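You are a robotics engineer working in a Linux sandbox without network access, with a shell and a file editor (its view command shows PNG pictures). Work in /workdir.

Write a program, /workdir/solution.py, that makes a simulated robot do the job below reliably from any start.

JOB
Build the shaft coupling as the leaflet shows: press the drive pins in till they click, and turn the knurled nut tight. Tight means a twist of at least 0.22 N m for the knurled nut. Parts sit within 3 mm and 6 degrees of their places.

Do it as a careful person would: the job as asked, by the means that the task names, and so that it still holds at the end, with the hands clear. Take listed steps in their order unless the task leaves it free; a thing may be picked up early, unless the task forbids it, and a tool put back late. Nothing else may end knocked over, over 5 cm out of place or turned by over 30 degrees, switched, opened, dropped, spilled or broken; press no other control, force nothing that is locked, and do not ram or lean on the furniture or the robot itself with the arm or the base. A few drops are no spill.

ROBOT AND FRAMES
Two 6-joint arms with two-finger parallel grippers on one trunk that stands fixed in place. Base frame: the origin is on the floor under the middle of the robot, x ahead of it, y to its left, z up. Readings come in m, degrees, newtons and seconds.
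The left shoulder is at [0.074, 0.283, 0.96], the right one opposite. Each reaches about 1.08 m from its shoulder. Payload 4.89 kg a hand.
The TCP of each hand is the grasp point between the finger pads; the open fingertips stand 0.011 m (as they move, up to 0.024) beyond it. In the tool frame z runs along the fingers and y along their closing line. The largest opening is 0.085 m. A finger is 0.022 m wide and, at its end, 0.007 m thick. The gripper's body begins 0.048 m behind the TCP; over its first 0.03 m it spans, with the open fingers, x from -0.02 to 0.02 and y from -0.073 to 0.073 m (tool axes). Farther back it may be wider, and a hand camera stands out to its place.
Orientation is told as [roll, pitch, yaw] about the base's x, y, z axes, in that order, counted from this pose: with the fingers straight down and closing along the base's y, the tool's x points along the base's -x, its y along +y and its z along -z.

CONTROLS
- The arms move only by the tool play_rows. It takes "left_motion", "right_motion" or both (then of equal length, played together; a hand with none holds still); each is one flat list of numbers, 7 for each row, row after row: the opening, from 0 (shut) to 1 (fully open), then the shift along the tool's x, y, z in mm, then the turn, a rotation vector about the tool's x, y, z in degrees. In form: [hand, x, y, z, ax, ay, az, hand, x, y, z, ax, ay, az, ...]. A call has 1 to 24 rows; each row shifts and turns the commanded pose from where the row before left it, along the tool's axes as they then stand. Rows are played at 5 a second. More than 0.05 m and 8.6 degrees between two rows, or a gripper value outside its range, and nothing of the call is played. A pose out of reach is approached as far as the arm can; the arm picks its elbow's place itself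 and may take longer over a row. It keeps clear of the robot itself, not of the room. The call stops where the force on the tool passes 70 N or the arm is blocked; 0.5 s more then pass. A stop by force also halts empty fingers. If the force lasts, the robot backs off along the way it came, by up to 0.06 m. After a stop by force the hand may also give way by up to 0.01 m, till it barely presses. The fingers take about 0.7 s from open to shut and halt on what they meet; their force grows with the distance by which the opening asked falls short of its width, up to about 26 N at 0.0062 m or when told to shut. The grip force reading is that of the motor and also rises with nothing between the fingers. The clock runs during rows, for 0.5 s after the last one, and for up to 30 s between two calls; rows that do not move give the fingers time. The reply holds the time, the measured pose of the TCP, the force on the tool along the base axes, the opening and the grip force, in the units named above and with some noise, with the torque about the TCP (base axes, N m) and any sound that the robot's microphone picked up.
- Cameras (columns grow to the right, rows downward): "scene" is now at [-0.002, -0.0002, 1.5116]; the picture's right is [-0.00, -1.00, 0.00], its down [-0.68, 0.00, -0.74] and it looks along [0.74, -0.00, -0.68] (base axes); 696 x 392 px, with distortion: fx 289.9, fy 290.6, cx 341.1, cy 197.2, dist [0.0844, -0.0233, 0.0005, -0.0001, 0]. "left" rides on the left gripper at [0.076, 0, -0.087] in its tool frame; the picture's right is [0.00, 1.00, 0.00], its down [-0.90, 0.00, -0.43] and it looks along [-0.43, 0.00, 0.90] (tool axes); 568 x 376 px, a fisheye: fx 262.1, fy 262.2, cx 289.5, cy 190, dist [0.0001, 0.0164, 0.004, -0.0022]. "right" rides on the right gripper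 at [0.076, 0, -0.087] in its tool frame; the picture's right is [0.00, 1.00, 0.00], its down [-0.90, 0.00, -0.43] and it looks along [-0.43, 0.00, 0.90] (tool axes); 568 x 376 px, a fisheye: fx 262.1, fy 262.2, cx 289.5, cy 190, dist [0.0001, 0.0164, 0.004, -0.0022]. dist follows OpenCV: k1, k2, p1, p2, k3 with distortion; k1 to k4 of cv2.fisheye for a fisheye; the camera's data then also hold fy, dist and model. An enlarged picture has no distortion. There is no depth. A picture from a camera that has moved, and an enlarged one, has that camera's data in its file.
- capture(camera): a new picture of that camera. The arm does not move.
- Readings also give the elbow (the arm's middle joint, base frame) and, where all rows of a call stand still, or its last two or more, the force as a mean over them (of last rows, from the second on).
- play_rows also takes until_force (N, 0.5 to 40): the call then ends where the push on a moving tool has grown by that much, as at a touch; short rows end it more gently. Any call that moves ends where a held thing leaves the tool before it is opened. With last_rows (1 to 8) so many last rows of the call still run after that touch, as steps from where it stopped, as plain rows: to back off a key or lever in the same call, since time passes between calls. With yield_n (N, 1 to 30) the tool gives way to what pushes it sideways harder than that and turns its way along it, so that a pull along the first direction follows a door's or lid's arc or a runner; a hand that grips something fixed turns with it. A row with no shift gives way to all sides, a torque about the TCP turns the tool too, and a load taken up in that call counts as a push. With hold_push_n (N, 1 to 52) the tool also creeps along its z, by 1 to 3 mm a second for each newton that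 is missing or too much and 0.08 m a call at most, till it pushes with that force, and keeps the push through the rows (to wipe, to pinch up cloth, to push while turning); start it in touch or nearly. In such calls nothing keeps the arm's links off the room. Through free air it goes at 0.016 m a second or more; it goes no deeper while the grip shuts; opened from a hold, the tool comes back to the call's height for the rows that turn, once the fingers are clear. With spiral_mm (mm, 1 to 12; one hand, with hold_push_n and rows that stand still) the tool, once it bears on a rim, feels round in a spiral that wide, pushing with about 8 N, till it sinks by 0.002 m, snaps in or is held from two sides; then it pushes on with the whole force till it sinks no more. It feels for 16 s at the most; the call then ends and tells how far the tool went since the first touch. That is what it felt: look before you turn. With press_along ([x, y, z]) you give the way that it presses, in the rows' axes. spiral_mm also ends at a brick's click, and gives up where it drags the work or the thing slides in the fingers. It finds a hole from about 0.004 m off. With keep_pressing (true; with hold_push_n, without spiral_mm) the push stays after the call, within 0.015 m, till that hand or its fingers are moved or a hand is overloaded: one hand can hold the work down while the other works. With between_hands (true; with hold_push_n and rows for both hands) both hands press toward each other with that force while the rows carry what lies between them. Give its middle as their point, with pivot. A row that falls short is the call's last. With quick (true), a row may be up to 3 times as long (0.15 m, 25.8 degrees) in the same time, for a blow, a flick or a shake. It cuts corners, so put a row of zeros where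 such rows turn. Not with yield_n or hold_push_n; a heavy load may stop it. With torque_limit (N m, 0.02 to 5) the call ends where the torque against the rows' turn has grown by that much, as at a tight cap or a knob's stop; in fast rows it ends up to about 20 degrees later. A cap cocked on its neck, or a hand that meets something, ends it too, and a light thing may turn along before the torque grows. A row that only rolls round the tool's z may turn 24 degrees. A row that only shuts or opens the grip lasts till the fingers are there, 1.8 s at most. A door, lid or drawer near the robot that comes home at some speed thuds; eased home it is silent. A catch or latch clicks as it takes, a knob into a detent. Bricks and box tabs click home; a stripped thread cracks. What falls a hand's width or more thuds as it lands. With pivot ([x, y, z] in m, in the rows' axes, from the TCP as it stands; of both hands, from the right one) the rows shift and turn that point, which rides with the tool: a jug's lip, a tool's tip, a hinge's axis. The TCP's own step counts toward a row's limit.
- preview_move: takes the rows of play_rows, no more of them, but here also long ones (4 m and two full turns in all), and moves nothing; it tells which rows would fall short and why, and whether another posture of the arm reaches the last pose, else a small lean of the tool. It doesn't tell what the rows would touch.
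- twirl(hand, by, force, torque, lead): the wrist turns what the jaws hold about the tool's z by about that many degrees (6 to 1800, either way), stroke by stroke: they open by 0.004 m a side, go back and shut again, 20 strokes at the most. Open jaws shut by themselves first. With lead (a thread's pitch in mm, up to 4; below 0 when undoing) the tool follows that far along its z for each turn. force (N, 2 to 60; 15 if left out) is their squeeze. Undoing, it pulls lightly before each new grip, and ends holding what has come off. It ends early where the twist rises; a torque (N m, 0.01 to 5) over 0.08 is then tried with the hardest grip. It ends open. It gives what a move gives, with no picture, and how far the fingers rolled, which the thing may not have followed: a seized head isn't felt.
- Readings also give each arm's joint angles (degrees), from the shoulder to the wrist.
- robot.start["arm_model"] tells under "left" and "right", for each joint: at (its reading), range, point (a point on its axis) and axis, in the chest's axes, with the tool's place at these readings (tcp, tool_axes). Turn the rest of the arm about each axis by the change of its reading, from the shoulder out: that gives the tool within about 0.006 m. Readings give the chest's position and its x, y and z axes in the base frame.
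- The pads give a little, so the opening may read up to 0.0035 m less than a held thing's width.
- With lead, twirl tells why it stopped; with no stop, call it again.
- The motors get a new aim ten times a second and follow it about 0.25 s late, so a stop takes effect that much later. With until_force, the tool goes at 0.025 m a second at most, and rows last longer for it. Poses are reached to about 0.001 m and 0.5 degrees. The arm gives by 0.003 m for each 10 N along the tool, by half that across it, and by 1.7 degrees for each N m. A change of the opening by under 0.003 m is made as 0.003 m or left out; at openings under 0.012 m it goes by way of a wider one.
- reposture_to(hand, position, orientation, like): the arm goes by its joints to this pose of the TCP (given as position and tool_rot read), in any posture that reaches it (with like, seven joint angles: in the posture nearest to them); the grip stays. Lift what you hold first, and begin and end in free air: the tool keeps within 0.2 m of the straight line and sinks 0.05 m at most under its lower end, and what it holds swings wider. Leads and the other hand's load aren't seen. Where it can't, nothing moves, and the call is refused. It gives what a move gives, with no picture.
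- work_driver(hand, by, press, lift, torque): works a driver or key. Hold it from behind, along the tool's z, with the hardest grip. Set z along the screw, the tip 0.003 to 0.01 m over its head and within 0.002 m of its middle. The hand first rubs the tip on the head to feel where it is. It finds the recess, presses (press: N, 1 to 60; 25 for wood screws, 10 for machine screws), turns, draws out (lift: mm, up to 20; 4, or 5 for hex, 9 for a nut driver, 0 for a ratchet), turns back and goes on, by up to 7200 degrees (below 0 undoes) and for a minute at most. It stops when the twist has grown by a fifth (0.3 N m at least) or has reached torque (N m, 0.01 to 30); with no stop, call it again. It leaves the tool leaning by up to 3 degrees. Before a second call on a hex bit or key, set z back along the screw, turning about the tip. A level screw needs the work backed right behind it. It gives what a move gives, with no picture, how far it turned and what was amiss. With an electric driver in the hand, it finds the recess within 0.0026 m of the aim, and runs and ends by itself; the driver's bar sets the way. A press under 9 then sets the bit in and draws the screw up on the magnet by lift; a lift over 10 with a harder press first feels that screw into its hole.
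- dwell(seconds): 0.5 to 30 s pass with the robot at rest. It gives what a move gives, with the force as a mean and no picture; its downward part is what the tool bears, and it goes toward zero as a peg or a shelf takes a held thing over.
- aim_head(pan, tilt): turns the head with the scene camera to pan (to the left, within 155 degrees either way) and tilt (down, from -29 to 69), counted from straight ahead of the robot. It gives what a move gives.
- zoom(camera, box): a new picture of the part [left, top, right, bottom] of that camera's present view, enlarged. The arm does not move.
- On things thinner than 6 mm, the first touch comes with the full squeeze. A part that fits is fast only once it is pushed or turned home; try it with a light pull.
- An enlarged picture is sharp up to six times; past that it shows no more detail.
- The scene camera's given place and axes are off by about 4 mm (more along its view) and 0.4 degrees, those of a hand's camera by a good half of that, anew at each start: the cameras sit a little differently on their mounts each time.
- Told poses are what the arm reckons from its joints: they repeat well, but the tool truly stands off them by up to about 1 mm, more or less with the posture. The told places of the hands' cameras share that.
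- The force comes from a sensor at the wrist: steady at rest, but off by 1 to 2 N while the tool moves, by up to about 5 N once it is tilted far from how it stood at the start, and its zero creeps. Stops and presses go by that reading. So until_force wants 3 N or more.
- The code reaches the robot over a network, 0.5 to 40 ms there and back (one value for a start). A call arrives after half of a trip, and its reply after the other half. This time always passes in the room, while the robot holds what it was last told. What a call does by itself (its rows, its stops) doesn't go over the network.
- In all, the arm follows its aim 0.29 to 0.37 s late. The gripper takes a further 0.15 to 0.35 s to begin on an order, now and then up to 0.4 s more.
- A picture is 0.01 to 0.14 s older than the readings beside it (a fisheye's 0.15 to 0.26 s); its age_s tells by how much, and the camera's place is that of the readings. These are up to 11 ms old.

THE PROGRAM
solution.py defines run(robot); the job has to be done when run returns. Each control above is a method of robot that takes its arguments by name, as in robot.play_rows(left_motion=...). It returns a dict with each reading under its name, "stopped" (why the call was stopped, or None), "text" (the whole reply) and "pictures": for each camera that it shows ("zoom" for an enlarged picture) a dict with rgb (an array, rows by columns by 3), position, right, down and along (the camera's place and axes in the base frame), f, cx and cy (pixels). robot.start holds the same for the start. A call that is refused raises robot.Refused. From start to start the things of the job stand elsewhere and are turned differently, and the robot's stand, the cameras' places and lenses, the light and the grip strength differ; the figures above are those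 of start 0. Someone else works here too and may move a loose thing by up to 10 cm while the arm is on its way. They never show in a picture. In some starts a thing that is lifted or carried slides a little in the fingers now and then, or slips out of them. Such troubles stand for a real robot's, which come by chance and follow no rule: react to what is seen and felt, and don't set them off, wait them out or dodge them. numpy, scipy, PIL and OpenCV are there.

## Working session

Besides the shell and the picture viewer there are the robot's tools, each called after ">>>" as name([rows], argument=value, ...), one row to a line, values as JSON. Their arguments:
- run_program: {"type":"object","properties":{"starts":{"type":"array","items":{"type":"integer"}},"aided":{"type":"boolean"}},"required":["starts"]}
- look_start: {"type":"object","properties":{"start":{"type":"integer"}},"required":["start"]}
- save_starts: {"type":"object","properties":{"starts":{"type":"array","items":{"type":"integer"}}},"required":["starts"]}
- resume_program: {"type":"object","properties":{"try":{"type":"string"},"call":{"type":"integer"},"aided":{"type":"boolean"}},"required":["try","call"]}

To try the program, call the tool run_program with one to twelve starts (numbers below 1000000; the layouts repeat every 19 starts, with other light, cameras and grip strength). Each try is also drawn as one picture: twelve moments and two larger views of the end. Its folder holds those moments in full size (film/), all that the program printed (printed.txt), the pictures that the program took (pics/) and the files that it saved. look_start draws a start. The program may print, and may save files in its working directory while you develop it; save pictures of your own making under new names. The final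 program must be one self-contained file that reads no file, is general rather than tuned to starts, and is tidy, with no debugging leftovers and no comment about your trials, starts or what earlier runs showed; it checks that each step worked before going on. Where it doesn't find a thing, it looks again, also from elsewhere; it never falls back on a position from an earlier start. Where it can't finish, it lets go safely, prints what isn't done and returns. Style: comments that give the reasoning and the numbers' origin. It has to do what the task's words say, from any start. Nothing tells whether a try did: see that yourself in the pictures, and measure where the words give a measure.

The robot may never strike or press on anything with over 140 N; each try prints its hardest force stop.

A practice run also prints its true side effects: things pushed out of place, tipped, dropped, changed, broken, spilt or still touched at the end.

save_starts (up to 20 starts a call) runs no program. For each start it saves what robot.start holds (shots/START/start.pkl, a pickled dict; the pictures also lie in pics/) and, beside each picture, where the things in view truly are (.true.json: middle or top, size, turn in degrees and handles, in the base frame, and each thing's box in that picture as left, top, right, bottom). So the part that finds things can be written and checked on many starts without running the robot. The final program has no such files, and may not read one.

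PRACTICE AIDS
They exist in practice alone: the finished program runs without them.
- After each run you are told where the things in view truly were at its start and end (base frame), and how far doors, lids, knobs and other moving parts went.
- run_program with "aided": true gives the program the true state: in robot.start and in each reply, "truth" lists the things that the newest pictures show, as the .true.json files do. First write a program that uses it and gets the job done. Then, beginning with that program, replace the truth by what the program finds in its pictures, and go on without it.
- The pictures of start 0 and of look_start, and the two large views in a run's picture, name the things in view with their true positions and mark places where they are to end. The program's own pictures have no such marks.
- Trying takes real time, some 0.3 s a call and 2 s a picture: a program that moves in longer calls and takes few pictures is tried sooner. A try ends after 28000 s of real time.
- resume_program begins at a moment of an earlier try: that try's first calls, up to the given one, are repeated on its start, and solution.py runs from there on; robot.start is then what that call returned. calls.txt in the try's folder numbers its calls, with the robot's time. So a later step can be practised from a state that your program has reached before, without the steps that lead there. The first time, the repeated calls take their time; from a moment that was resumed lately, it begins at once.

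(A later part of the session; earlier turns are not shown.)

View /workdir/tmp/m.png

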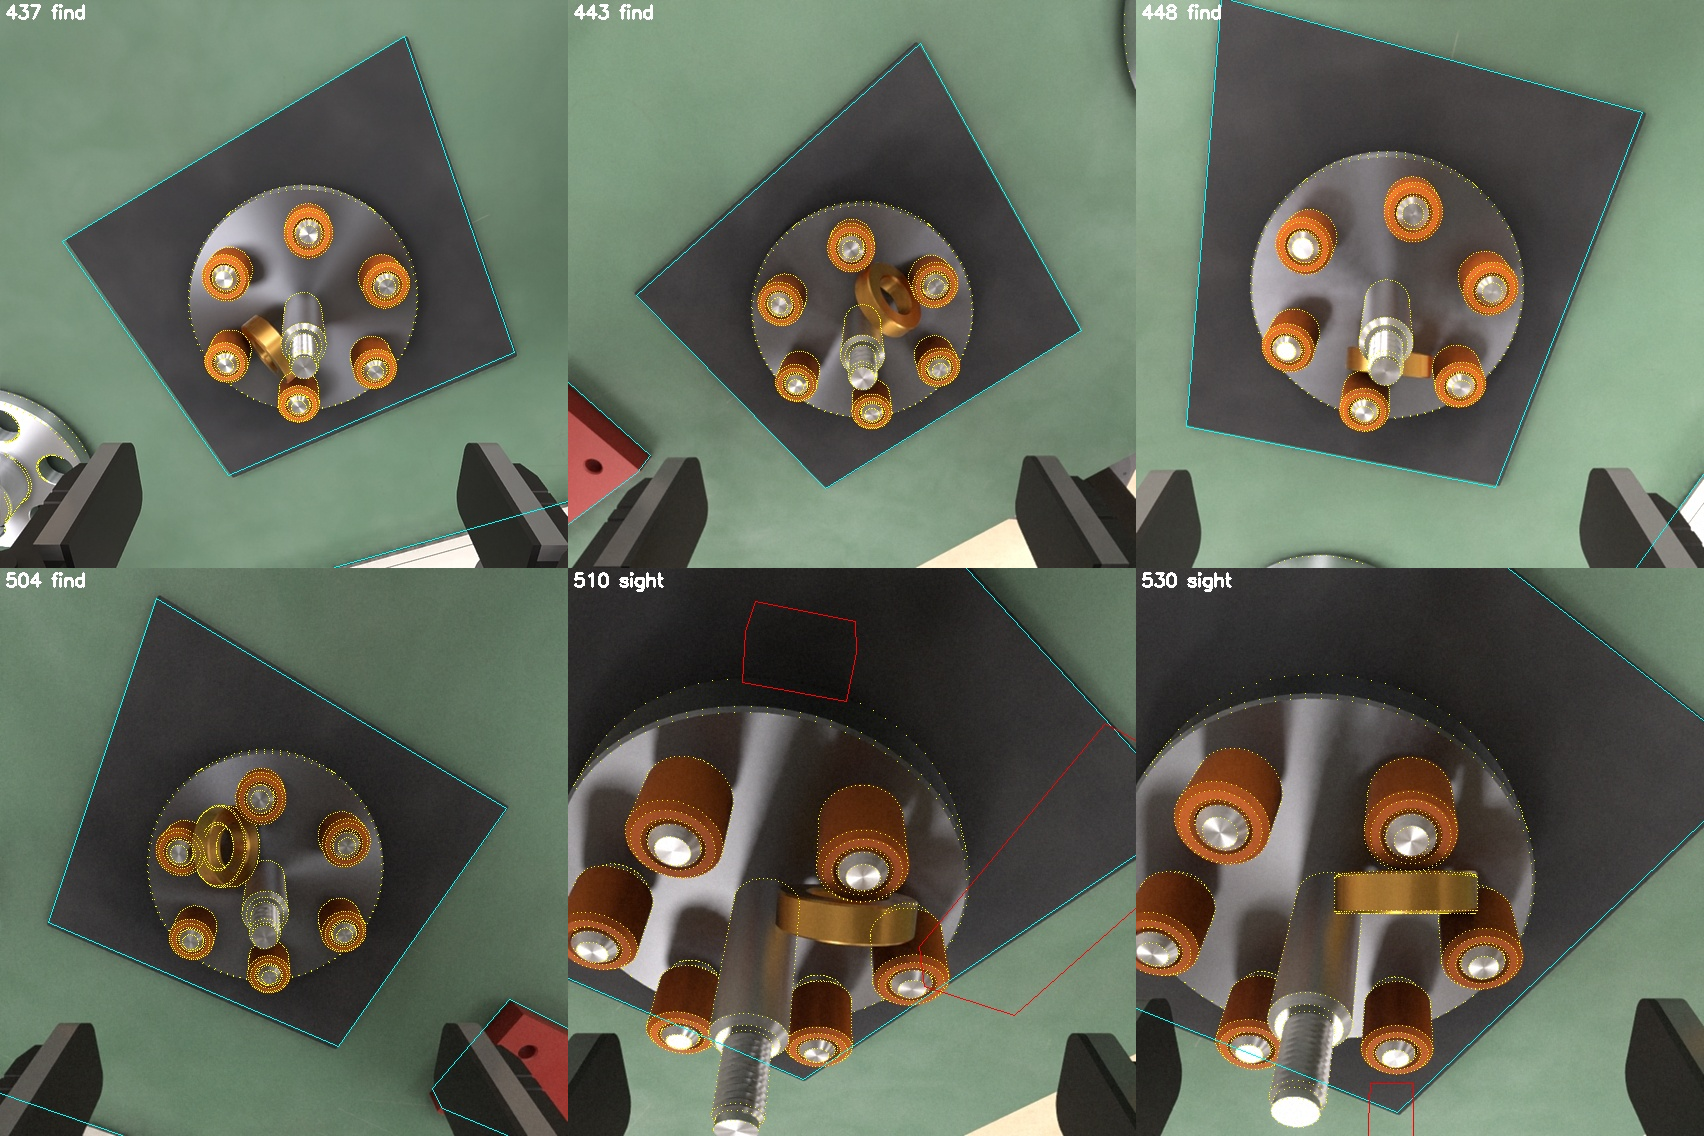

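```bash
cd /workdir && wc -l src/*.py && cat src/f_job.py
```

```text
   412 src/a_geometry.py
   223 src/b_vision.py
   370 src/c_bench.py
   138 src/d_robot.py
   287 src/e_planner.py
   670 src/f_job.py
  2100 total


# ---------------------------------------------------------------- the job


TIGHT = 0.33  # N m: half as much again as the job's 0.22, for the wrist sensor's creep
PITCH = 1.75  # mm: the coarse thread of the 12 mm shaft
# The least agreement of the edges for a part to count as seated. The bush must not pass when it hangs
# aslant; seated metal shows less than loose metal, for the parts round it hide it and mirror in it.
PLAIN_TO_SEE = {"rubber": 0.8, "brass": 0.5, "grey": 0.38}
# How a fingertip pushes a part home: from how far over its seated top to how far under, and the force.
# A pin snaps in at under 20 N, for which the arm gives by 6 mm; a wedged bush only has to be set straight.
TAMPS = {"drive pin": (0.016, 0.01, 25), "rubber bush": (0.028, 0, 9)}
# (pan, tilt) of the head. The first has the middle of the arms' reach in the middle of the picture.
HEAD_AIMS = (0, 43), (6, 38), (-6, 48)
SLIP = "left the tool"  # the robot's words when a held thing slips


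class Lost(Exception):
    """The part has left the fingers."""


def around(point, half, below=0.0, above=0.0):
    """The corners of a level square about a point, at two heights."""
    return point + np.array(list(itertools.product((-half, half), (-half, half), (-below, above))))


class Job:
    def __init__(self, robot):
        self.robot, self.reading, self.heard = robot, dict(robot.start), ""
        self.arms = [Arm(self, hand) for hand in HANDS]
        self.bench = self.planner = None
        self.scene_shift = np.zeros(3)
        self.fast = set()  # the seats whose pin has been pressed in, or whose nut has been turned tight
        self.tamped = set()  # the seats whose part has been pushed down since it was put there
        self.twirls = 14  # calls left for the nut: enough to turn it on, off and on again

    def call(self, control, **arguments):
        reply = getattr(self.robot, control)(**arguments)
        self.reading.update(reply)
        self.heard += "".join(line for line in reply["text"].splitlines() if line.startswith("heard"))
        dev_call(self, control, arguments, reply)  # DEV
        return reply

    def run(self):
        for pan, tilt in HEAD_AIMS:
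            try:
                self.set_up(pan, tilt)
                break
            except Unfinished as why:
                print("Looking again:", why)
        else:
            raise Unfinished("the work place could not be made out")
        for kind, count in NEEDED.items():
            # Beyond one move for each part, there are some for regrips and for parts that slip.
            for _ in range(count + 24):
                if self.bench.seats(kind):
                    self.advance(kind)
            if self.bench.seats(kind):
                raise Unfinished(f"a {kind} would not go in")

    def withdraw(self):
        """Sets down what is still held, and takes the hands clear."""
        for arm in self.arms:
            if arm.held:
                try:
                    self.put_aside(arm)
                except (Unfinished, Lost):
                    self.let_go_here(arm)
            elif self.planner and not arm.parked:
                arm.width = arm.opening
                self.rise(arm)
        self.park()

    def undone(self):
        if not self.bench:
            return dict(NEEDED)
        return {kind: len(self.bench.seats(kind)) for kind in NEEDED if self.bench.seats(kind)}

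    # ------------------------------------------------------------ getting about

    def park(self, but=None):
        """Takes the arms beside the trunk, off the bench and out of the head camera's view."""
        for arm in self.arms:
            if arm is not but and not arm.parked:
                goal = pose([0.42, 0.56 * arm.kinematics.side, 1.0], FINGERS_DOWN)
                if self.planner:
                    self.travel(arm, goal)
                else:
                    arm.move(*arm.way(arm.T, goal))
                arm.parked = True

    def travel(self, arm, goal):
        if arm.parked:
            self.park(but=arm)
            arm.parked = False

        def go():
            poses = self.planner.route(arm, goal)
            if poses is None:
                raise Unfinished("there is no clear way for the arm")
            return arm.move(*poses)

        if stopped := self.carry(arm, go):
            raise Unfinished(f"the arm was stopped on its way: {stopped}")

    def carry(self, arm, move, tries=4):
        """Makes a move, and returns why it was stopped; raises Lost if the held part is gone. The pads
        give, so the opening reads up to 3.5 mm under a held part's width. The soft bush is held so
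        lightly that the robot may take it for slipped; if a look shows it there, the move goes on."""
        for _ in range(tries):
            stopped = move()
            slipped = arm.held and SLIP in (stopped or "")
            if arm.held and arm.opening < arm.width - 4.5 * MM or slipped and not STEPS[arm.held.kind].squeeze:
                raise Lost
            if not slipped:
                break
            self.measure_held(arm)
        return stopped

    def shift(self, arm, goal, tries=4, **options):
        """Carries the held part straight to a pose."""
        return self.carry(arm, lambda: arm.move(goal, **options), tries)

    # ------------------------------------------------------------ looking

    def scene(self):
        """The bench from the head: an overview and six enlarged tiles, at about 1 mm a pixel."""
        self.park()
        camera = self.call("capture", camera="scene")["pictures"]["scene"]
        T = pose(camera["position"], np.array([camera["right"], camera["down"], camera["along"]]).T)

        def tile(xs, ys, height):
            corners = np.array(list(itertools.product(xs, ys, (USUAL_BENCH, USUAL_BENCH + height))))
            return self.call("zoom", camera="scene", box=picture_box(camera, T, corners))["pictures"]["zoom"]

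        overview = tile((0.5, 1.15), (-0.55, 0.55), 0.36)
        tiles = [tile(xs, (y - 0.22, y + 0.22), 0.05) for xs in ((0.8, 1.15), (0.55, 0.83)) for y in (-0.42, 0.42, 0)]
        view = View(stitch(overview, tiles, 1300))
        view.set_mount(pose(self.scene_shift @ view.told[:3, :3]))
        return view

    def set_up(self, pan, tilt):
        """Maps the bench from the head, and brings all three cameras to agree on where the base is."""
        self.call("aim_head", pan=pan, tilt=tilt)
        self.scene_shift = np.zeros(3)
        view = self.scene()
        bench = self.bench = Bench(view)
        self.planner = Planner(bench, self.arms)
        seen_from_head = bench.base.foot.copy()
        for arm in self.arms:
            self.calibrate(arm)
        # The hands have measured the base and felt its height; that sets the head camera right.
        self.scene_shift = bench.base.foot - seen_from_head
        view.set_mount(pose(self.scene_shift @ view.told[:3, :3]))
        bench.height = bench.base.foot[2] + SHAPES["base"].foot - MAT
        bench.map_furniture(view)
        bench.survey(view)
        dev_view(self, view, "scene")  # DEV

    def calibrate(self, arm):
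        """Finds how the hand's camera really sits, from pictures of the base with the wrist turned
        three ways, and from feeling the height of the base's face."""
        bench, sightings = self.bench, []
        for spin in (-100, 0, 100):
            T = self.planner.viewpoint(arm, bench.base.foot + 0.02 * Z, 0.125, spin)
            if T is not None:
                self.travel(arm, T)
                view = arm.look(around(bench.base.foot, 0.085, 0.02, 0.03))
                if self.measure_coupling(view, spans=[0.025]):
                    points, normals, _ = view.outline([bench.base])
                    found, pixels = view.match(points, normals, 2)
                    sightings.append((view, apply(inverse(bench.base.T), points[found]), pixels[found], normals[found]))
        if len(sightings) < 2:
            raise Unfinished(f"the {arm.hand} hand's camera does not find the base flange")
        between_holes = apply(bench.base.T, np.array([46 * MM * heading(30 + 60 * k) for k in range(6)]))
        felt = self.poke(arm, between_holes, 0.018, 0.022, 3)
        start = pose([*bench.base.foot[:2], felt or bench.base.foot[2]], bench.base.T[:3, :3])

        def unpack(x):
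            return pose(x[:3] * MM, rot(x[3:6])), start @ pose(x[6:9] * MM, rot(x[9] * Z))

        def errors(x):
            mount, base = unpack(x)
            result = []
            for (view, points, pixels, normals), arm_error in zip(sightings, x[10:].reshape(-1, 3)):
                view.set_mount(mount)
                result.append(((view.project(apply(base, points) + arm_error * MM) - pixels) * normals).sum(1))
            return np.concatenate(result)

        # Slacks from the manual: the mount is off by 2.5 mm and 0.25 degrees, the arm by under 1 mm.
        slack = np.array([2.5] * 3 + [0.25] * 3 + [10, 10, 0.15 if felt else 5, 2] + [0.3] * 3 * len(sightings))
        x = np.zeros(len(slack))
        for spread in (30, 1):
            x = robust_fit(errors, x, slack, spread)
        arm.mount, base = unpack(x)
        bench.move_coupling(base @ inverse(bench.base.T))
        dbg("calibrated", arm.hand, x.round(2), bench.base.foot.round(4), "rms", np.median(np.abs(errors(x))))  # DEV

    def poke(self, arm, points, above, below, force):
        """Comes down on one of the points with the shut fingers, from so far above it to so far below
        or until they push with that force. Returns the height at which they were stopped, or None."""
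        T = self.planner.touch(arm, points)
        if T is None:
            return None
        arm.grip(0.0)
        self.travel(arm, shifted(T, 0.06 * Z))
        arm.move(shifted(T, above * Z), step=0.02, rest=0)
        touched = arm.move(shifted(T, -below * Z), step=force / 3 * MM, until_force=force)
        height = apply(arm.T, HandModel.points(0)[0])[:, 2].min()
        dbg("touch", bool(touched), "%.1f" % ((height - points[0][2]) / MM), arm.force, arm.opening)  # DEV
        arm.move(shifted(T, 0.06 * Z), step=0.02, rest=0)
        arm.grip(FULL_OPENING)
        return height if touched else None

    def measure_coupling(self, view, hiders=(), spans=(4 * MM, 0.025)):
        """Sets the coupling where this view shows it, for the arm's own error changes with its posture.
        False if it is not there. Seen well, its edges agree by 0.5 to 0.85."""
        parts = self.bench.coupling()
        if len(view.outline(parts, hiders)[0]) < 120:  # too little of it is in view to tell
            dbg("coupling 0.00 hidden")  # DEV
            return True
        for span in spans:
            shift = pose(view.search(parts, span, hiders)[1])
            for slack in [(5, 5, 5, 0, 0, 2)] * 2 * (span > 0.01) + [(1.5, 1.5, 0.7, 0, 0, 0.3)]:
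                shift = view.refine([part.moved(shift) for part in parts], slack, hiders) @ shift
            score = view.score([part.moved(shift) for part in parts], hiders)
            dbg("coupling", "%.2f" % score, ((apply(shift, parts[0].foot) - parts[0].foot) / MM).round(2), rotvec(shift[:3, :3]).round(2))  # DEV
            if score > (0.45 if span < 0.01 else 0.35):
                self.bench.move_coupling(shift)
                return True
        return False

    def measure_held(self, arm):
        """Sets the held part where a close look shows it, and returns by how much its ends have moved.
        Most likely it is where it was or has slid straight down; next, it may have swung between the
        pads; last, it may lean toward one of them."""
        T, hiders = arm.T, self.bench.coupling()
        part, closing = arm.held.moved(T), T[:3, 1]
        view = arm.look(np.vstack(part.hulls(9 * MM)))
        level = unit(np.cross(closing, Z))
        frame = np.array([level, closing, np.cross(level, closing)]).T
        best, found = 0.25, None
        guesses = [(0, 0, sunk, 2) for sunk in (0, 3, 6, 9)]
        guesses += [(lean, swung, 7, 11) for lean in (0, -8, 8) for swung in (0, -7, 7, -14, 14, -21, 21, -30, 30)]
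        for lean, swung, sunk, span in guesses:
            if best > 0.8 and span > 2 or best > 0.48 and lean and not swung:
                break
            R, up = rot(level * lean) @ rot(closing * swung), rot(level * lean) @ frame[:, 2]
            guess = part.moved(shifted(turned(np.eye(4), R, T[:3, 3] + 0.018 * T[:3, 2]), -sunk * MM * up))
            # Squeezed, the bush looks farther off than it is; it is not shifted sideways on that account.
            sideways = 0.0 if STEPS[part.kind].squeeze and span == 2 else 1.0
            guess = guess.moved(pose(view.search([guess], span * MM, hiders, (sideways * level, up))[1]))
            for _ in range(2):
                slack = (0.25 * span * sideways, 0.4 + 0.15 * abs(lean), 2, 0.5 + 0.5 * abs(lean), 3,
                         2 * len(part.shape.holes))
                guess = guess.moved(view.refine([guess], slack, hiders, frame=frame))
            score = view.score([guess], hiders) - 0.003 * abs(swung) - 0.008 * abs(lean)
            # Along the line of sight poses look much alike, so a move has to earn its credit.
            moved = (guess.middle - part.middle) / MM
            score -= 0.012 * np.hypot(*moved[:2]) + 0.02 * (abs(moved[2]) > 2.5)
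            if score > best:
                best, found = score, guess
        if found is None:
            dbg("held not seen", best)  # DEV
            dev_view(self, view, "held", arm)  # DEV
            if STEPS[part.kind].squeeze:
                raise Lost
            return 0.0  # the opening shows that a hard part is still there
        dbg("held", "%.2f" % best, ((found.middle - part.middle) @ T[:3, :3] / MM).round(1), (rotvec(found.T[:3, :3] @ part.T[:3, :3].T) @ T[:3, :3]).round(1))  # DEV
        arm.held = found.moved(inverse(T))
        dev_view(self, view, "held", arm)  # DEV
        return np.linalg.norm(found.middle - part.middle) + np.linalg.norm(found.axis - part.axis) * part.radius

    def look_around(self, arm, point):
        """Surveys the bench round the point, as far as someone may have moved a part."""
        view = arm.look(around(point, 0.15))
        self.bench.survey(view)
        dev_view(self, view, "around")  # DEV

    def take_stock(self):
        """Looks over the whole bench from the head. The coupling, too, may have been moved."""
        bench, view = self.bench, self.scene()
        score, motion = bench.locate(view)
        # The hands' cameras have measured it more finely, so only a plain move counts.
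        in_place = view.refine(bench.coupling(), (1.5, 1.5, 0, 0, 0, 1))
        dbg("stock %.2f %.2f" % (score, view.score([part.moved(in_place) for part in bench.coupling()])), (apply(motion, bench.base.foot) - bench.base.foot).round(4), rotvec(motion[:3, :3]).round(1))  # DEV
< truncated lines 296-398 >
...d(1), dev_truth(self, part)]))  # DEV
        if part is None:
            print(f"A {kind} is not where it was seen; looking round.")
            self.look_around(arm, plan.part.middle)
            return False
        part.cramped = part.perched or plan.part.cramped and not plan.part.perched
        plan = planner.plan(part, plan.places, [arm], [plan.tilt])
        if plan is None or self.hanging_on(part):
            dbg("no plan after sight")  # DEV
            return False
        above = planner.hover(arm, plan.T, bench.things(but=[part]))
        arm.asked = plan.width + play(part)
        self.travel(arm, above)
        if arm.move(plan.T, step=5 * MM, rest=1, until_force=8) and arm.T[2, 3] > plan.T[2, 3] + 3 * MM:
            dbg("BUMP", ((arm.T[:3, 3] - plan.T[:3, 3]) / MM).round(1))  # DEV
            planner.failed.append(plan.T)
            arm.move(above, step=0.012)
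            return False
        arm.settle(plan.T, (0.5 if kind == "knurled nut" else 1.2) * MM)
        if part.perched:  # if it stays behind, another grip is to be tried
            planner.failed.append(plan.T)
        arm.width = plan.width
        arm.grip(STEPS[kind].squeeze)
        if STEPS[kind].squeeze and not part.cramped and not is_lying(part):
            self.ease_grip(arm, part)
            above = pose(above[:3, 3] - plan.T[:3, 3] + arm.T[:3, 3], arm.T[:3, :3])
        held = part.moved(inverse(arm.T))
        dbg("gripped", arm.opening, self.reading[arm.hand + "_gripper_force"], ((arm.T[:3, 3] - plan.T[:3, 3]) / MM).round(1), arm.force)  # DEV
        if is_askew(part):  # it may have swivelled between the pads
            arm.width = max(arm.opening, STEPS[kind].squeeze + 2 * MM, 0.01)
        # The opening does not tell whether the soft bush is there; the force does, with 0.6 N or more.
        empty = STEPS[kind].squeeze and arm.grip_force() < 0.3
        if empty or not -4.5 * MM < arm.opening - arm.width < 2 * MM:
            dbg("BAD GRIP")  # DEV
            print(f"The fingers have not got hold of the {kind}; trying anew.")
            planner.failed.append(plan.T)
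            arm.grip(max(arm.opening, plan.width) + RELEASE_PLAY)
            arm.move(above, step=0.012)
            return False
        bench.loose.remove(part)
        arm.held = held.moved(pose([0, -held.middle[1], 0]))  # the fingers centre it
        if gap(part.middle, bench.base.foot) < 0.01:  # it has to come off the shaft first
            if kind == "knurled nut":
                self.twirl(arm, -1, force=26)
            over_shaft = bench.base.foot[2] + bench.base.shape.top + 0.015
            above = shifted(arm.T, Z * (over_shaft - arm.held.moved(arm.T).lowest()))
        self.shift(arm, above, step=0.01, rest=0)
        return True

    def ease_grip(self, arm, bush):
        """A bush is not quite round. Where it is widest the grip pinches its bore, and it would wedge
        on the pin; that shows as over 1.8 N. So it is taken again a little farther round."""
        first, others = arm.T, self.bench.things(but=[bush])
        turns = [turned(first, rot(Z * angle), bush.foot) for angle in (22, -22, 11, -11)]
        for T in [T for T in turns if self.planner.crowding(arm, T, 0.03, others, margin=0.6) < np.inf][::2]:
            force = arm.grip_force()
            dbg("force %.1f" % force)  # DEV
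            if force < 1.8:
                return
            arm.grip(0.03)
            arm.move(T)
            arm.settle(T, 1 * MM)
            arm.grip(STEPS[bush.kind].squeeze)

    def put(self, arm, places):
        """Takes the held part to one of the places, or else sets it down where there is room."""
        bench, planner = self.bench, self.planner
        for _ in range(5):
            _, place, T, short = planner.best_place(arm, arm.held, arm.width, places)
            if place is None:
                break
            if place not in bench.free_seats:
                if self.set_down(arm, place, T):
                    return
                continue
            over = shifted(T, planner.approach(place) * Z)
            # The hub would hide the base from the camera, so it stops short to look.
            stops = [shifted(over, -d * heading(azimuth(over[:3, 0]))) for d in (0.06, 0.04) if len(place.shape.holes)]
            self.travel(arm, next((stop for stop in stops if planner.crowding(
                arm, stop, arm.width, bench.things(), 6 * MM, arm.held) < np.inf), over))
            if self.measure_held(arm) > 3 * MM:
                continue  # the grip has changed, so the plan is made anew
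            view = arm.look(np.vstack([around(bench.base.foot, 0.05, 0, 0.02), around(place.foot, 0.02)]))
            expected = place.foot
            seen = self.measure_coupling(view, [arm.held.moved(arm.T)])
            dev_view(self, view, "over", arm)  # DEV
            if not seen:
                self.shift(arm, shifted(arm.T, 0.05 * Z), step=0.02, rest=0)
                self.take_stock()
            if not seen or gap(place.foot, expected) > 5 * MM:
                continue
            T = self.aligned(arm.held, T, place)
            try:
                on = self.insert(arm, place, T, short)
            except Lost:  # it may well have dropped on to it
                print(f"A {place.kind} has left the fingers right over its seat.")
                on = True
            if on:
                self.release(arm, place)
                return
            dbg("NOT IN")  # DEV
            self.shift(arm, shifted(T, planner.approach(place) * Z), step=0.01)
        self.put_aside(arm)

    def put_aside(self, arm):
        """Sets the held part down on a free spot: upright or lying if the grip allows, else as it hangs."""
        dbg("PUT ASIDE")  # DEV
        spots = self.planner.spots(arm.held.moved(arm.T))
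        for places in spots:
            for _ in range(2):
                _, place, T, _ = self.planner.best_place(arm, arm.held, arm.width, places)
                if place and self.set_down(arm, place, T):
                    return
        T = self.planner.touch(arm, [places[0].middle for places in spots[:4]])
        if T is None:
            raise Unfinished(f"there is no room to set the {arm.held.kind} down")
        self.travel(arm, shifted(T, 0.06 * Z))
        self.let_go_here(arm)

    def let_go_here(self, arm):
        """Lowers the held part until it rests on something, and lets go."""
        arm.move(shifted(arm.T, Z * (self.bench.height - arm.T[2, 3])), step=2 * MM, until_force=4)
        part = arm.held.moved(arm.T)
        lean = min((*LEANS[part.kind], 180), key=lambda lean: abs(np.cos(np.radians(lean)) - part.axis[2]))
        self.bench.loose.append(self.bench.resting(part.kind, lean, azimuth(part.axis), part.middle))
        self.rise(arm)

    def set_down(self, arm, place, T):
        """Stands or lays the held part on the bench; False if the grip or the bench has changed."""
        bench = self.bench
        self.travel(arm, shifted(T, self.planner.approach(place) * Z))
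        slid = self.measure_held(arm)
        view = arm.look(around(place.middle, 0.06))
        view.hiders.append(arm.held.moved(arm.T))
        bench.survey(view)
        if slid > 3 * MM or clearance(place.skin(), bench.loose) < 0.012:
            return False
        T = self.aligned(arm.held, T, place)
        self.shift(arm, shifted(T, 3 * MM * Z), step=5 * MM, rest=0, until_force=8)
        arm.move(shifted(T, -2 * MM * Z), step=0.7 * MM, rest=0, until_force=3)
        bench.loose.append(place)
        self.rise(arm)
        return True

    @staticmethod
    def aligned(held, T, place):
        """The tool pose next to T that has the held part just at its place."""
        part = held.moved(T)
        R = swing(part.axis, place.axis)
        if len(part.shape.holes):
            R = rot(Z * wrap(azimuth(place.T[:3, 0]) - azimuth(R @ part.T[:3, 0]), 60)) @ R
        return shifted(turned(T, R, part.foot), place.foot - part.foot)

    def insert(self, arm, seat, T, short):
        """Lowers the held part on to its seat, where the tool is at T; False if it bears on a rim."""
        kind = arm.held.kind
        entry, home = STEPS[kind].entry, arm.held.moved(T).foot

        def left():
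            return arm.held.moved(arm.T).foot[2] - home[2]

        if gap(arm.T[:3, 3], T[:3, 3]) > 2 * MM:
            self.shift(arm, pose([*T[:2, 3], arm.T[2, 3]], T[:3, :3]), step=0.02, rest=0)
        mouth = shifted(T, (entry + 3 * MM) * Z)
        if self.shift(arm, mouth, step=5 * MM, rest=1, until_force=8) and left() > entry + 6 * MM:
            return False
        arm.settle(mouth, 0.6 * MM)
        self.heard = ""
        # The pin's tip may have to spread the squeezed bush, which is felt as a touch but soon gives.
        for _ in range(3 if kind == "rubber bush" else 1):
            stopped = self.shift(arm, shifted(T, (short or -1 * MM) * Z), 1, step=2.5 * MM, rest=0, until_force=5)
            dbg("lowered", bool(stopped), "left %.1f" % (left() / MM), "short", short, "miss", ((arm.T[:2, 3] - T[:2, 3]) / MM).round(1), arm.force, self.heard)  # DEV
            if not stopped or SLIP in stopped or left() < short + 2 * MM:
                break
        if kind == "rubber bush":  # once the pin's tip is in, it can be pushed on from above
            return left() < entry - 3 * MM and gap(arm.held.moved(arm.T).foot, home) < 4 * MM
        if kind == "knurled nut":
            if left() < entry / 2:  # its faces look alike, but upside down it slides over the thread
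                arm.held = arm.held.flipped()
                return False
            self.tighten(arm, seat)
            return True
        on_rim = left() > entry - (1 if kind == "drive pin" else 3) * MM
        if kind == "drive pin":
            self.press(arm, 22, on_rim)  # it snaps in at under 20 N
            if "snap" not in self.heard and not on_rim and left() > entry - 3 * MM:
                self.press(arm, 22, True)
            if "snap" in self.heard:
                self.fast.add(seat)
        elif stopped and on_rim:
            self.press(arm, 10, True)
        return seat in self.fast or left() < entry - 3 * MM

    def press(self, arm, push, feel):
        """Pushes the held part straight down; with feel, it first feels round for its way in."""
        z0 = arm.T[2, 3]  # DEV
        options = dict(hold_push_n=push, press_along=[float(v) for v in -Z @ arm.T[:3, :3]])
        self.carry(arm, lambda: arm.play([np.zeros(6)] * 8, **options, **({"spiral_mm": 3} if feel else {})))
        dbg("pressed", push, feel, "%.1f" % ((arm.T[2, 3] - z0) / MM), arm.force, self.heard)  # DEV

    def twirl(self, arm, way, **options):
        """Turns the nut until the robot has a reason to stop, and returns that. A call lasts a minute,
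        some three turns; the thread takes seven."""
        for _ in range(5):
            self.twirls -= 1
            if self.twirls < 0:
                raise Unfinished("the nut does not come tight")
            stopped = self.call("twirl", hand=arm.hand, by=way * 1080, lead=way * PITCH, **options)["stopped"]
            dbg("twirl", self.reading["fingers rolled"], stopped)  # DEV
            if stopped:
                return stopped
        return ""

    def tighten(self, arm, seat):
        arm.held = None  # the thread holds it now, and each call ends with the jaws open
        self.fast.discard(seat)
        for _ in range(2):
            stopped = self.twirl(arm, 1, force=20, torque=TIGHT)
            if "torque asked" in stopped:
                self.fast.add(seat)
            if seat in self.fast or not stopped or "nothing" in stopped:  # else it may only have caught
                break
        arm.width = max(arm.opening - RELEASE_PLAY, arm.width)

    def release(self, arm, seat):
        """Lets go of a part on its seat, and sees that it is home."""
        self.rise(arm)
        self.tamped.discard(seat)
        if not self.inspect(arm, seat) and seat.kind in TAMPS:
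            self.tamp(seat)

    def tamp(self, seat):
        """Pushes a pin that has not clicked, or a bush that hangs on its pin, home with the shut fingertips."""
        dbg("TAMP")  # DEV
        print(f"A {seat.kind} is not home; pushing it down.")
        self.tamped.add(seat)
        top, self.heard = seat.foot + seat.shape.top * Z, ""
        for arm in sorted(self.arms, key=lambda arm: arm.parked):
            if self.planner.touch(arm, [top]) is not None:
                height = self.poke(arm, [top], *TAMPS[seat.kind])
                # Its click may have gone unheard, but a pin that stops a push at full depth is in.
                if seat.kind == "drive pin" and ("snap" in self.heard or height and abs(height - top[2]) < 1.2 * MM):
                    self.fast.add(seat)
                self.inspect(arm, seat)
                return

    def inspect(self, arm, seat):
        """Whether the seat has its part. For a pin, having been pressed in is proof enough."""
        view = arm.look(np.vstack([seat.skin(), around(self.bench.base.foot, 0.05, 0, 0.02), around(seat.foot, 0.02)]))
        self.measure_coupling(view, [seat])
        self.check_seat(view, seat)
        if seat.kind == "drive pin" and seat in self.fast and seat in self.bench.free_seats:
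            self.bench.fit_in(seat, seat)
        dev_view(self, view, "inspect")  # DEV
        return seat not in self.bench.free_seats

    def check_seat(self, view, seat):
        """Counts a part as fitted if it is seen home on that seat, and, if it is a pin or the nut, is fast."""
        coupling, entry = self.bench.coupling(), STEPS[seat.kind].entry
        part = seat.moved(pose(Z * entry / 2))
        part = part.moved(pose(view.search([part], entry / 2 + 2 * MM, coupling, ways=(Z, 0.02 * X))[1]))
        part = part.moved(view.refine([part], (0.3, 0.3, 2, 0, 0, len(part.shape.holes)), coupling))
        score, high = view.score([part], coupling), part.foot[2] - seat.foot[2]
        dbg("inspect", "%.2f" % score, ((part.foot - seat.foot) / MM).round(1))  # DEV
        # The job allows 3 mm, and a part that has stuck on its way is off by far more.
        home = score > PLAIN_TO_SEE[HUE_OF[seat.kind]] and abs(high) < 2.5 * MM
        if home and (seat in self.fast or seat.kind not in ("drive pin", "knurled nut")):
            self.bench.fit_in(part.moved(pose(-high * Z)), seat)


def run(robot):
    job = Job(robot)
    for task in (job.run, job.withdraw):
        try:
            task()
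        except Exception as why:  # whatever went wrong, the hands are still to be taken clear
            print("Stopped:", repr(why))
            dbg(__import__("traceback").format_exc())  # DEV
    undone = job.undone()
    print("Not done: " + ", ".join(f"{count} x {kind}" for kind, count in undone.items()) if undone else
          f"The coupling is built, and its nut has been turned to {TIGHT} N m.")
```

```bash
cd /workdir && cat src/e_planner.py
```

```text
# ---------------------------------------------------------------- planning

Step = namedtuple("Step", "width floor squeeze seat entry short")
# For each part, in mm. width: where it is gripped. floor: the height on it that the fingertips stay
# above (clear of the bench, of a pin's collar, of the pins that come up through the hub).
# squeeze: the opening asked; all but the soft bush, which must stay round, get the full grip.
# seat: where its foot ends, over the base's face. entry: how far above that it first meets a close
# fit. short: how far above its seat it may be let go, to slide the rest.
STEPS = {kind: Step(*np.array(numbers) * MM) for kind, numbers in {
    "drive pin": (12, 18, 0, -12, 12, 0),
    "rubber bush": (22, 4, 19.8, 4, 24, 12),
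    "spacer ring": (38, 2, 0, 0, 52, 32),
    "hub flange": (48, 20, 0, 10, 16, 4),
    "collared bush": (40, 27, 0, 16, 36, 12),
    "thick washer": (36, 2, 0, 54, 21, 8),
    "knurled nut": (33.4, 4, 0, 63.5, 12, 0)}.items()}
RELEASE_PLAY = 5 * MM  # by how much the fingers open to let go
# Tilts of the tool against the part's axis, about the closing line; below 0 the camera is on top.
# Far parts need them for reach, lying parts to be stood up.
TILTS = (0, -10, 10, -20, 20, -30, 30, -40, -50, -60, -70, -80, 60, 70, 80, -95, 95, -110, 110, -125, 125)
Plan = namedtuple("Plan", "cost arm part tilt T width places")


def is_lying(part):
    return abs(part.axis[2]) < 0.7


def is_askew(part):
    """A cramped part that does not stand upright is first set down in the open, gripped anyhow."""
    return part.cramped and part.axis[2] < 0.95 and not len(part.shape.holes)


def holds(part, tilt):
    """[(tool pose, width)] for gripping a part at that tilt. A tilted pad (22 mm wide) meets the
    part near its lower corner; on a lying part that must stay off the bench."""
    if is_askew(part):
        return [rough_hold(part, tilt, heading(azimuth(part.axis) + yaw), aside * MM)
                for yaw in range(0, 360, 15) for aside in (0, -6, 6) if abs(tilt) < 45]
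    step, sin, cos = STEPS[part.kind], abs(np.sin(np.radians(tilt))), abs(np.cos(np.radians(tilt)))
    width, height = step.width, step.floor + 11 * MM * sin
    if abs(tilt) > 90 and part.kind == "collared bush":  # from its foot's side it is taken by the body
        width, height = 28 * MM, (28 - 11 * sin) * MM
    elif abs(tilt) > 90 and part.axis[2] < -0.7:  # a ring that stands on its top
        height = part.shape.top - height
    elif abs(tilt) > 90:  # from the foot's side the pad passes over a pin's collar
        height += 13 * MM * cos / sin
    past_axis, spins = max(5, (11 + min(6, 0.4 * abs(tilt))) * cos) * MM, range(0, 360, 15)
    if abs(part.axis[2]) < 0.97:  # the fingers come straight down, so their closing line has to be level
        spins = azimuth(np.cross(Z, part.axis) @ part.T[:3, :3]) + np.array([-90, 90])
    if is_lying(part):
        past_axis, spins = min(past_axis, width / 2 - 1.5 * MM), [spins[int(tilt < 0)]]
    tips = np.array([np.sign(tilt) * (past_axis - 11 * MM * cos), 0, height])
    R = rot(Y * -tilt) @ FINGERS_DOWN
    grip = pose(tips - R[:, 2] * tip_reach(width), R)
    return [(part.T @ pose(R=rot(Z * spin)) @ grip, width) for spin in spins]


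def rough_hold(part, tilt, closing, aside):
    """A grip from above across the part's outline, with the pads' lower corner a little under its
    middle, and the pads so far aside of it."""
    across = rot(closing * tilt) @ np.cross(closing, -Z)
    R = np.array([across, closing, np.cross(across, closing)]).T
    outline = (np.vstack(part.hulls()) - part.middle) @ R
    span = outline[np.abs(outline[:, 0] - aside) < 15 * MM, 1]
    depth = 0.45 * (part.middle[2] - part.lowest()) - 11 * MM * abs(across[2])
    tips = part.middle + closing * (span.max() + span.min()) / 2 + aside * np.cross(closing, -Z) - depth * Z
    return pose(tips - R[:, 2] * tip_reach(np.ptp(span)), R), np.ptp(span)


def play(part):
    """By how much the fingers stand wider than a part that they come down on."""
    return RELEASE_PLAY if part.cramped else 12 * MM


class Planner:
    """Chooses grips, places and ways that the arms reach and that keep clear of everything."""

    def __init__(self, bench, arms):
        self.bench, self.arms = bench, arms
        self.failed = []  # tool poses at which a grip came to nothing

    def crowding(self, arm, T, opening, things, least=1.2 * MM, load=None, margin=1.0):
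        """The cost of a tool pose: 0 with room to spare, infinite where it is out of reach or too
        close. The wrist's housings are balls of 60 mm radius."""
        solved = arm.kinematics.solve(T, margin)
        if not solved:
            return np.inf
        fine, coarse = HandModel.points(opening)
        fine = fine if load is None else np.vstack([fine, load.skin()])
        cost = 0.0
        body_room = max(least, min(least + 4 * MM, 7 * MM))  # the body is known less well than the fingers
        for points, need in ((solved[1], 0.08), (apply(T, fine), least), (apply(T, coarse), body_room)):
            ample = need + 10 * MM
            gaps = np.r_[points[:, 2].min() - self.bench.height, distances(points, things, ample)]
            if gaps.min() < need:
                return np.inf
            cost += ((np.maximum(ample - gaps, 0) / (ample - need)) ** 2).sum()
        return cost

    def hover(self, arm, T, things):
        """A pose over T, 5 cm up if that will do, at which the hand may open wide and look; or None."""
        for rise in (0.05, 0.075, 0.1, 0.035):
            if self.crowding(arm, shifted(T, rise * Z), FULL_OPENING, things, 8 * MM, margin=0.6) < np.inf:
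                return shifted(T, rise * Z)
        return None

    @staticmethod
    def detour(arm, T):
        """A small cost for turning the wrist far from where it is or near to its stop, and for
        stretching the elbow."""
        _, _, elbow, _, _, last = arm.kinematics.solve(T)[0]
        return abs(last - arm.joints[-1]) / 400 + max(abs(last) - 130, 0) / 100 + max(40 - elbow, 0) / 15

    def blindness(self, part, T, up):
        """A cost for having the shaft between the part and the camera, with the tool so far over T."""
        return 8 * self.bench.base.hides(part.skin()[::3], apply(T, HAND_CAMERA[:3, 3]) + up).mean()

    def best_pick(self, arm, part, tilt):
        """(cost, tool pose, width) for gripping a loose part at that tilt."""
        things, options = self.bench.things(but=[part]), []
        least = (-0.5 if part.cramped else 1.2) * MM  # to free a cramped part, the fingers may graze what is by it
        for T, width in holds(part, tilt):
            if any(np.abs((T - other) / [0.2, 0.2, 0.2, 4 * MM]).max() < 1 for other in self.failed):
                continue
            if (cost := self.crowding(arm, T, width + play(part), things, least)) < np.inf:
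                if is_askew(part):  # a narrow, centred grip holds best
                    cost += (0.2 * width + 0.3 * abs(apply(inverse(T), part.middle)[0])) / MM
                options.append((cost + self.detour(arm, T) + self.blindness(part, T, 0.05 * Z), T, width))
        for cost, T, width in sorted(options, key=lambda option: option[0]):
            if self.crowding(arm, shifted(T, 0.02 * Z), width + play(part), things, least) < np.inf:
                if self.hover(arm, T, things) is not None:
                    return cost, T, width
        return np.inf, None, 0.0

    def approach(self, place):
        """How far over its place a part is brought in: 15 mm over the top of what it goes on to."""
        if place not in self.bench.seats(place.kind):
            return 0.03
        on_shaft = gap(place.foot, self.bench.base.foot) < HOLE_CIRCLE / 2
        step = STEPS[place.kind]
        return 15 * MM + (SHAPES["base"].top - step.seat if on_shaft else step.entry)

    def best_place(self, arm, held, width, places, but=()):
        """(cost, place, tool pose there, how far short of it to let go) for a part in the tool frame."""
        step, things = STEPS[held.kind], self.bench.things(but)
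        options = []
        for place in places:
            seat = place in self.bench.seats(held.kind)
            if clearance(place.skin(), [part for part in self.bench.loose if part.perched and part not in but]) < 0:
                continue
            # The wrist turns the nut about the tool's own axis, so it has to be held on that.
            if seat and held.kind == "knurled nut" and (gap(held.foot, Z) > 1.8 * MM or held.axis[2] > -0.998):
                continue
            if is_lying(place) and abs(held.axis[1]) < 0.1:  # the closing line is to be level
                spins = [side - azimuth(held.T[1, :3]) for side in (-90, 90)]
            else:
                spins = range(0, 360, 60 if seat and len(held.shape.holes) else 15)
            for spin in spins:
                T = place.T @ pose(R=rot(Z * spin)) @ inverse(held.T)
                if arm.kinematics.solve(shifted(T, self.approach(place) * Z)) and arm.kinematics.solve(T):
                    shorts = np.arange(0, step.short * seat + MM, 4 * MM)
                    cost, short = min((self.crowding(arm, shifted(T, short * Z), width + RELEASE_PLAY, things)
                                       + short / 0.004, short) for short in shorts)
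                    if cost < np.inf:
                        up = self.approach(place) * Z
                        cost += self.detour(arm, T) + self.blindness(place.moved(pose(up)), T, up)
                        options.append((cost, place, T, short))
        for cost, place, T, short in sorted(options, key=lambda option: option[0]):
            over = shifted(T, self.approach(place) * Z)
            if self.crowding(arm, over, width, things, 6 * MM, held) < np.inf:
                if self.hover(arm, T, things + [place]) is not None:
                    return cost, place, T, short
        return np.inf, None, None, 0

    def plan(self, part, places, arms=None, tilts=TILTS):
        """The cheapest way to take the part to one of the places in one grip, or None."""
        best = None
        for tilt, arm in itertools.product(tilts, arms or self.arms):
            price = abs(tilt) / 12 + 0.6 * arm.parked
            if best and price >= best.cost:
                continue
            cost, T, width = self.best_pick(arm, part, tilt)
            if T is not None:
                cost += price + self.best_place(arm, part.moved(inverse(T)), width, places, [part])[0]
                if cost < (best.cost if best else np.inf):
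                    best = Plan(cost, arm, part, tilt, T, width, places)
        return best

    def choose(self, kind):
        """The next move for a part of that kind, or None. One that lies on the work goes first, then
        the one that needs the most tilt, while it has the choice of seats; one that no grip gets to a
        seat is first set down nearer."""
        parts, seats = [part for part in self.bench.loose if part.kind == kind], self.bench.seats(kind)

        def tilt_needed(part):
            return next((abs(tilt) for tilt in TILTS for arm in self.arms
                         if self.best_pick(arm, part, tilt)[1] is not None), None)

        for cramped in (False, True):
            for part in parts:
                part.cramped = part.perched or cramped
            tilts = {part: tilt for part in parts if (tilt := tilt_needed(part)) is not None}
            for part in sorted(tilts, key=lambda part: (not part.perched, -tilts[part], -part.middle[1])):
                for places in [seats] * (not is_askew(part)) + self.spots(part):
                    if plan := self.plan(part, places):
                        return plan
        return None

    def touch(self, arm, points):
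        """The best tool pose that has the shut fingertips on one of the points, or None. Of tilted
        fingertips it is the lower edge that touches."""
        options = []
        for point, tilt, spin in itertools.product(points, (0, 10, 20), range(0, 360, 30)):
            R = rot(tilt * heading(azimuth(arm.kinematics.root - point) + 90)) @ rot(Z * spin) @ FINGERS_DOWN
            edge = np.sign(np.round(R[2, :2], 2)) * [-11 * MM, -7 * MM]
            T = pose(point - R @ [*edge, tip_reach(0)], R)
            cost = self.crowding(arm, shifted(T, 6 * MM * Z), 0, self.bench.things(), 2 * MM)
            if cost < np.inf and arm.kinematics.solve(T):
                options.append((cost + tilt + self.detour(arm, T), T))
        options.sort(key=lambda option: option[0])
        return next((T for _, T in options if arm.kinematics.solve(shifted(T, 0.06 * Z), 0.6)), None)

    def spots(self, part):
        """Free places on the bench from which the part can go on, upright ones first: close to the
        arm that is nearer to the base, and, if it is laid down, with its top toward that arm."""
        bench = self.bench
        root = min((arm.kinematics.root for arm in self.arms), key=lambda root: gap(root, bench.base.foot))
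        xs, ys = np.arange(0.55, 0.9, 0.015), np.arange(-0.5, 0.5, 0.015)
        grid = np.array(list(itertools.product(xs, ys, [bench.height])))
        room = np.min([thing.distance(grid + 3 * MM * Z) for thing in bench.things(but=[part])], 0) - part.shape.radius
        face = bench.face()
        inside = (np.abs((grid - face.middle) @ face.T[:3, :2]) < face.half[:2] - 0.025 - part.shape.radius).all(1)
        reach = np.linalg.norm((grid - root)[:, :2], axis=1)
        way = np.linalg.norm(grid - part.middle, axis=1)
        worth = np.minimum(room, 0.06) - 0.05 * way - 0.1 * np.maximum(reach - 0.75, 0)
        worth[~inside | (room < 0.025) | (reach > 0.86) | (way < 0.03)] = -np.inf
        points = []
        while len(points) < 4 and worth.max() > -np.inf:
            points.append(grid[worth.argmax()])
            worth[np.linalg.norm(grid - points[-1], axis=1) < 0.1] = -np.inf
        return [[bench.resting(part.kind, lean, azimuth(root - point) + yaw, point) for yaw in yaws]
                for lean, yaws in zip(LEANS[part.kind], ([0], [0, -60, 60, -100, 100])) for point in points]

    def viewpoint(self, arm, point, distance, spin):
        """A tool pose from which the hand's camera sees the point, or None. At spin 0 the camera is
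        on the robot's side of the hand."""
        toward = azimuth(arm.kinematics.root - point)
        for tilt in range(0, 60, 10):
            R = tool_axes(tilt * heading(toward + 90), spin + toward - 180)
            T = pose(point - distance * R[:, 2], R)
            if self.crowding(arm, T, FULL_OPENING, self.bench.things(), 0.02) < np.inf:
                return T
        return None

    def route(self, arm, goal, room=0.02):
        """Poses from where the tool is to the goal, by way of a corner at either end: as low as is
        clear, so that a part that slips does not fall far, and drawn back toward the shoulder or
        aside where reach or the leaflet call for it. None if there is no such way."""
        ends, things = (arm.T, goal), self.bench.things()
        low = min(end[2, 3] for end in ends)

        def corner(k, rise, aside):
            outward = rot(Z * azimuth(ends[k][:3, 3] - arm.kinematics.root))
            return shifted(ends[k], Z * max(low + rise - ends[k][2, 3], 0) + outward @ [*aside, 0])

        def is_clear(T):
            # Next to its ends, which were checked before, a way may have less room. A turn by one
            # degree takes the open fingers 1 mm away.
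            away = min(np.linalg.norm(step[:3, 3]) + np.linalg.norm(rotvec(step[:3, :3])) * MM
                       for step in (inverse(end) @ T for end in ends))
            least = min(room, 0.15 * room + 0.25 * away)
            return away < 3 * MM or self.crowding(arm, T, arm.opening, things, least, arm.held, margin=0.5) < np.inf

        @functools.cache
        def leg(a, b):
            poses = arm.way(corner(*a), corner(*b))
            return poses if all(map(is_clear, poses)) else []

        asides = (0, 0), (-0.04, 0), (-0.08, 0), (-0.04, 0.06), (-0.04, -0.06), (-0.2, 0)
        choices = itertools.product((0, 0.03, 0.06, 0.1, 0.16), asides, asides)
        for rise, first, last in sorted(choices, key=lambda c: c[0] + 2 * (np.hypot(*c[1]) + np.hypot(*c[2]))):
            stops = (0, 0, (0, 0)), (0, rise, first), (1, rise, last), (1, 0, (0, 0))
            if leg(*stops[:2]) and leg(*stops[2:]) and leg(*stops[1:3]):
                return [T for pair in zip(stops, stops[1:]) for T in leg(*pair)]
        return self.route(arm, goal, 6 * MM) if room > 6 * MM else None
```

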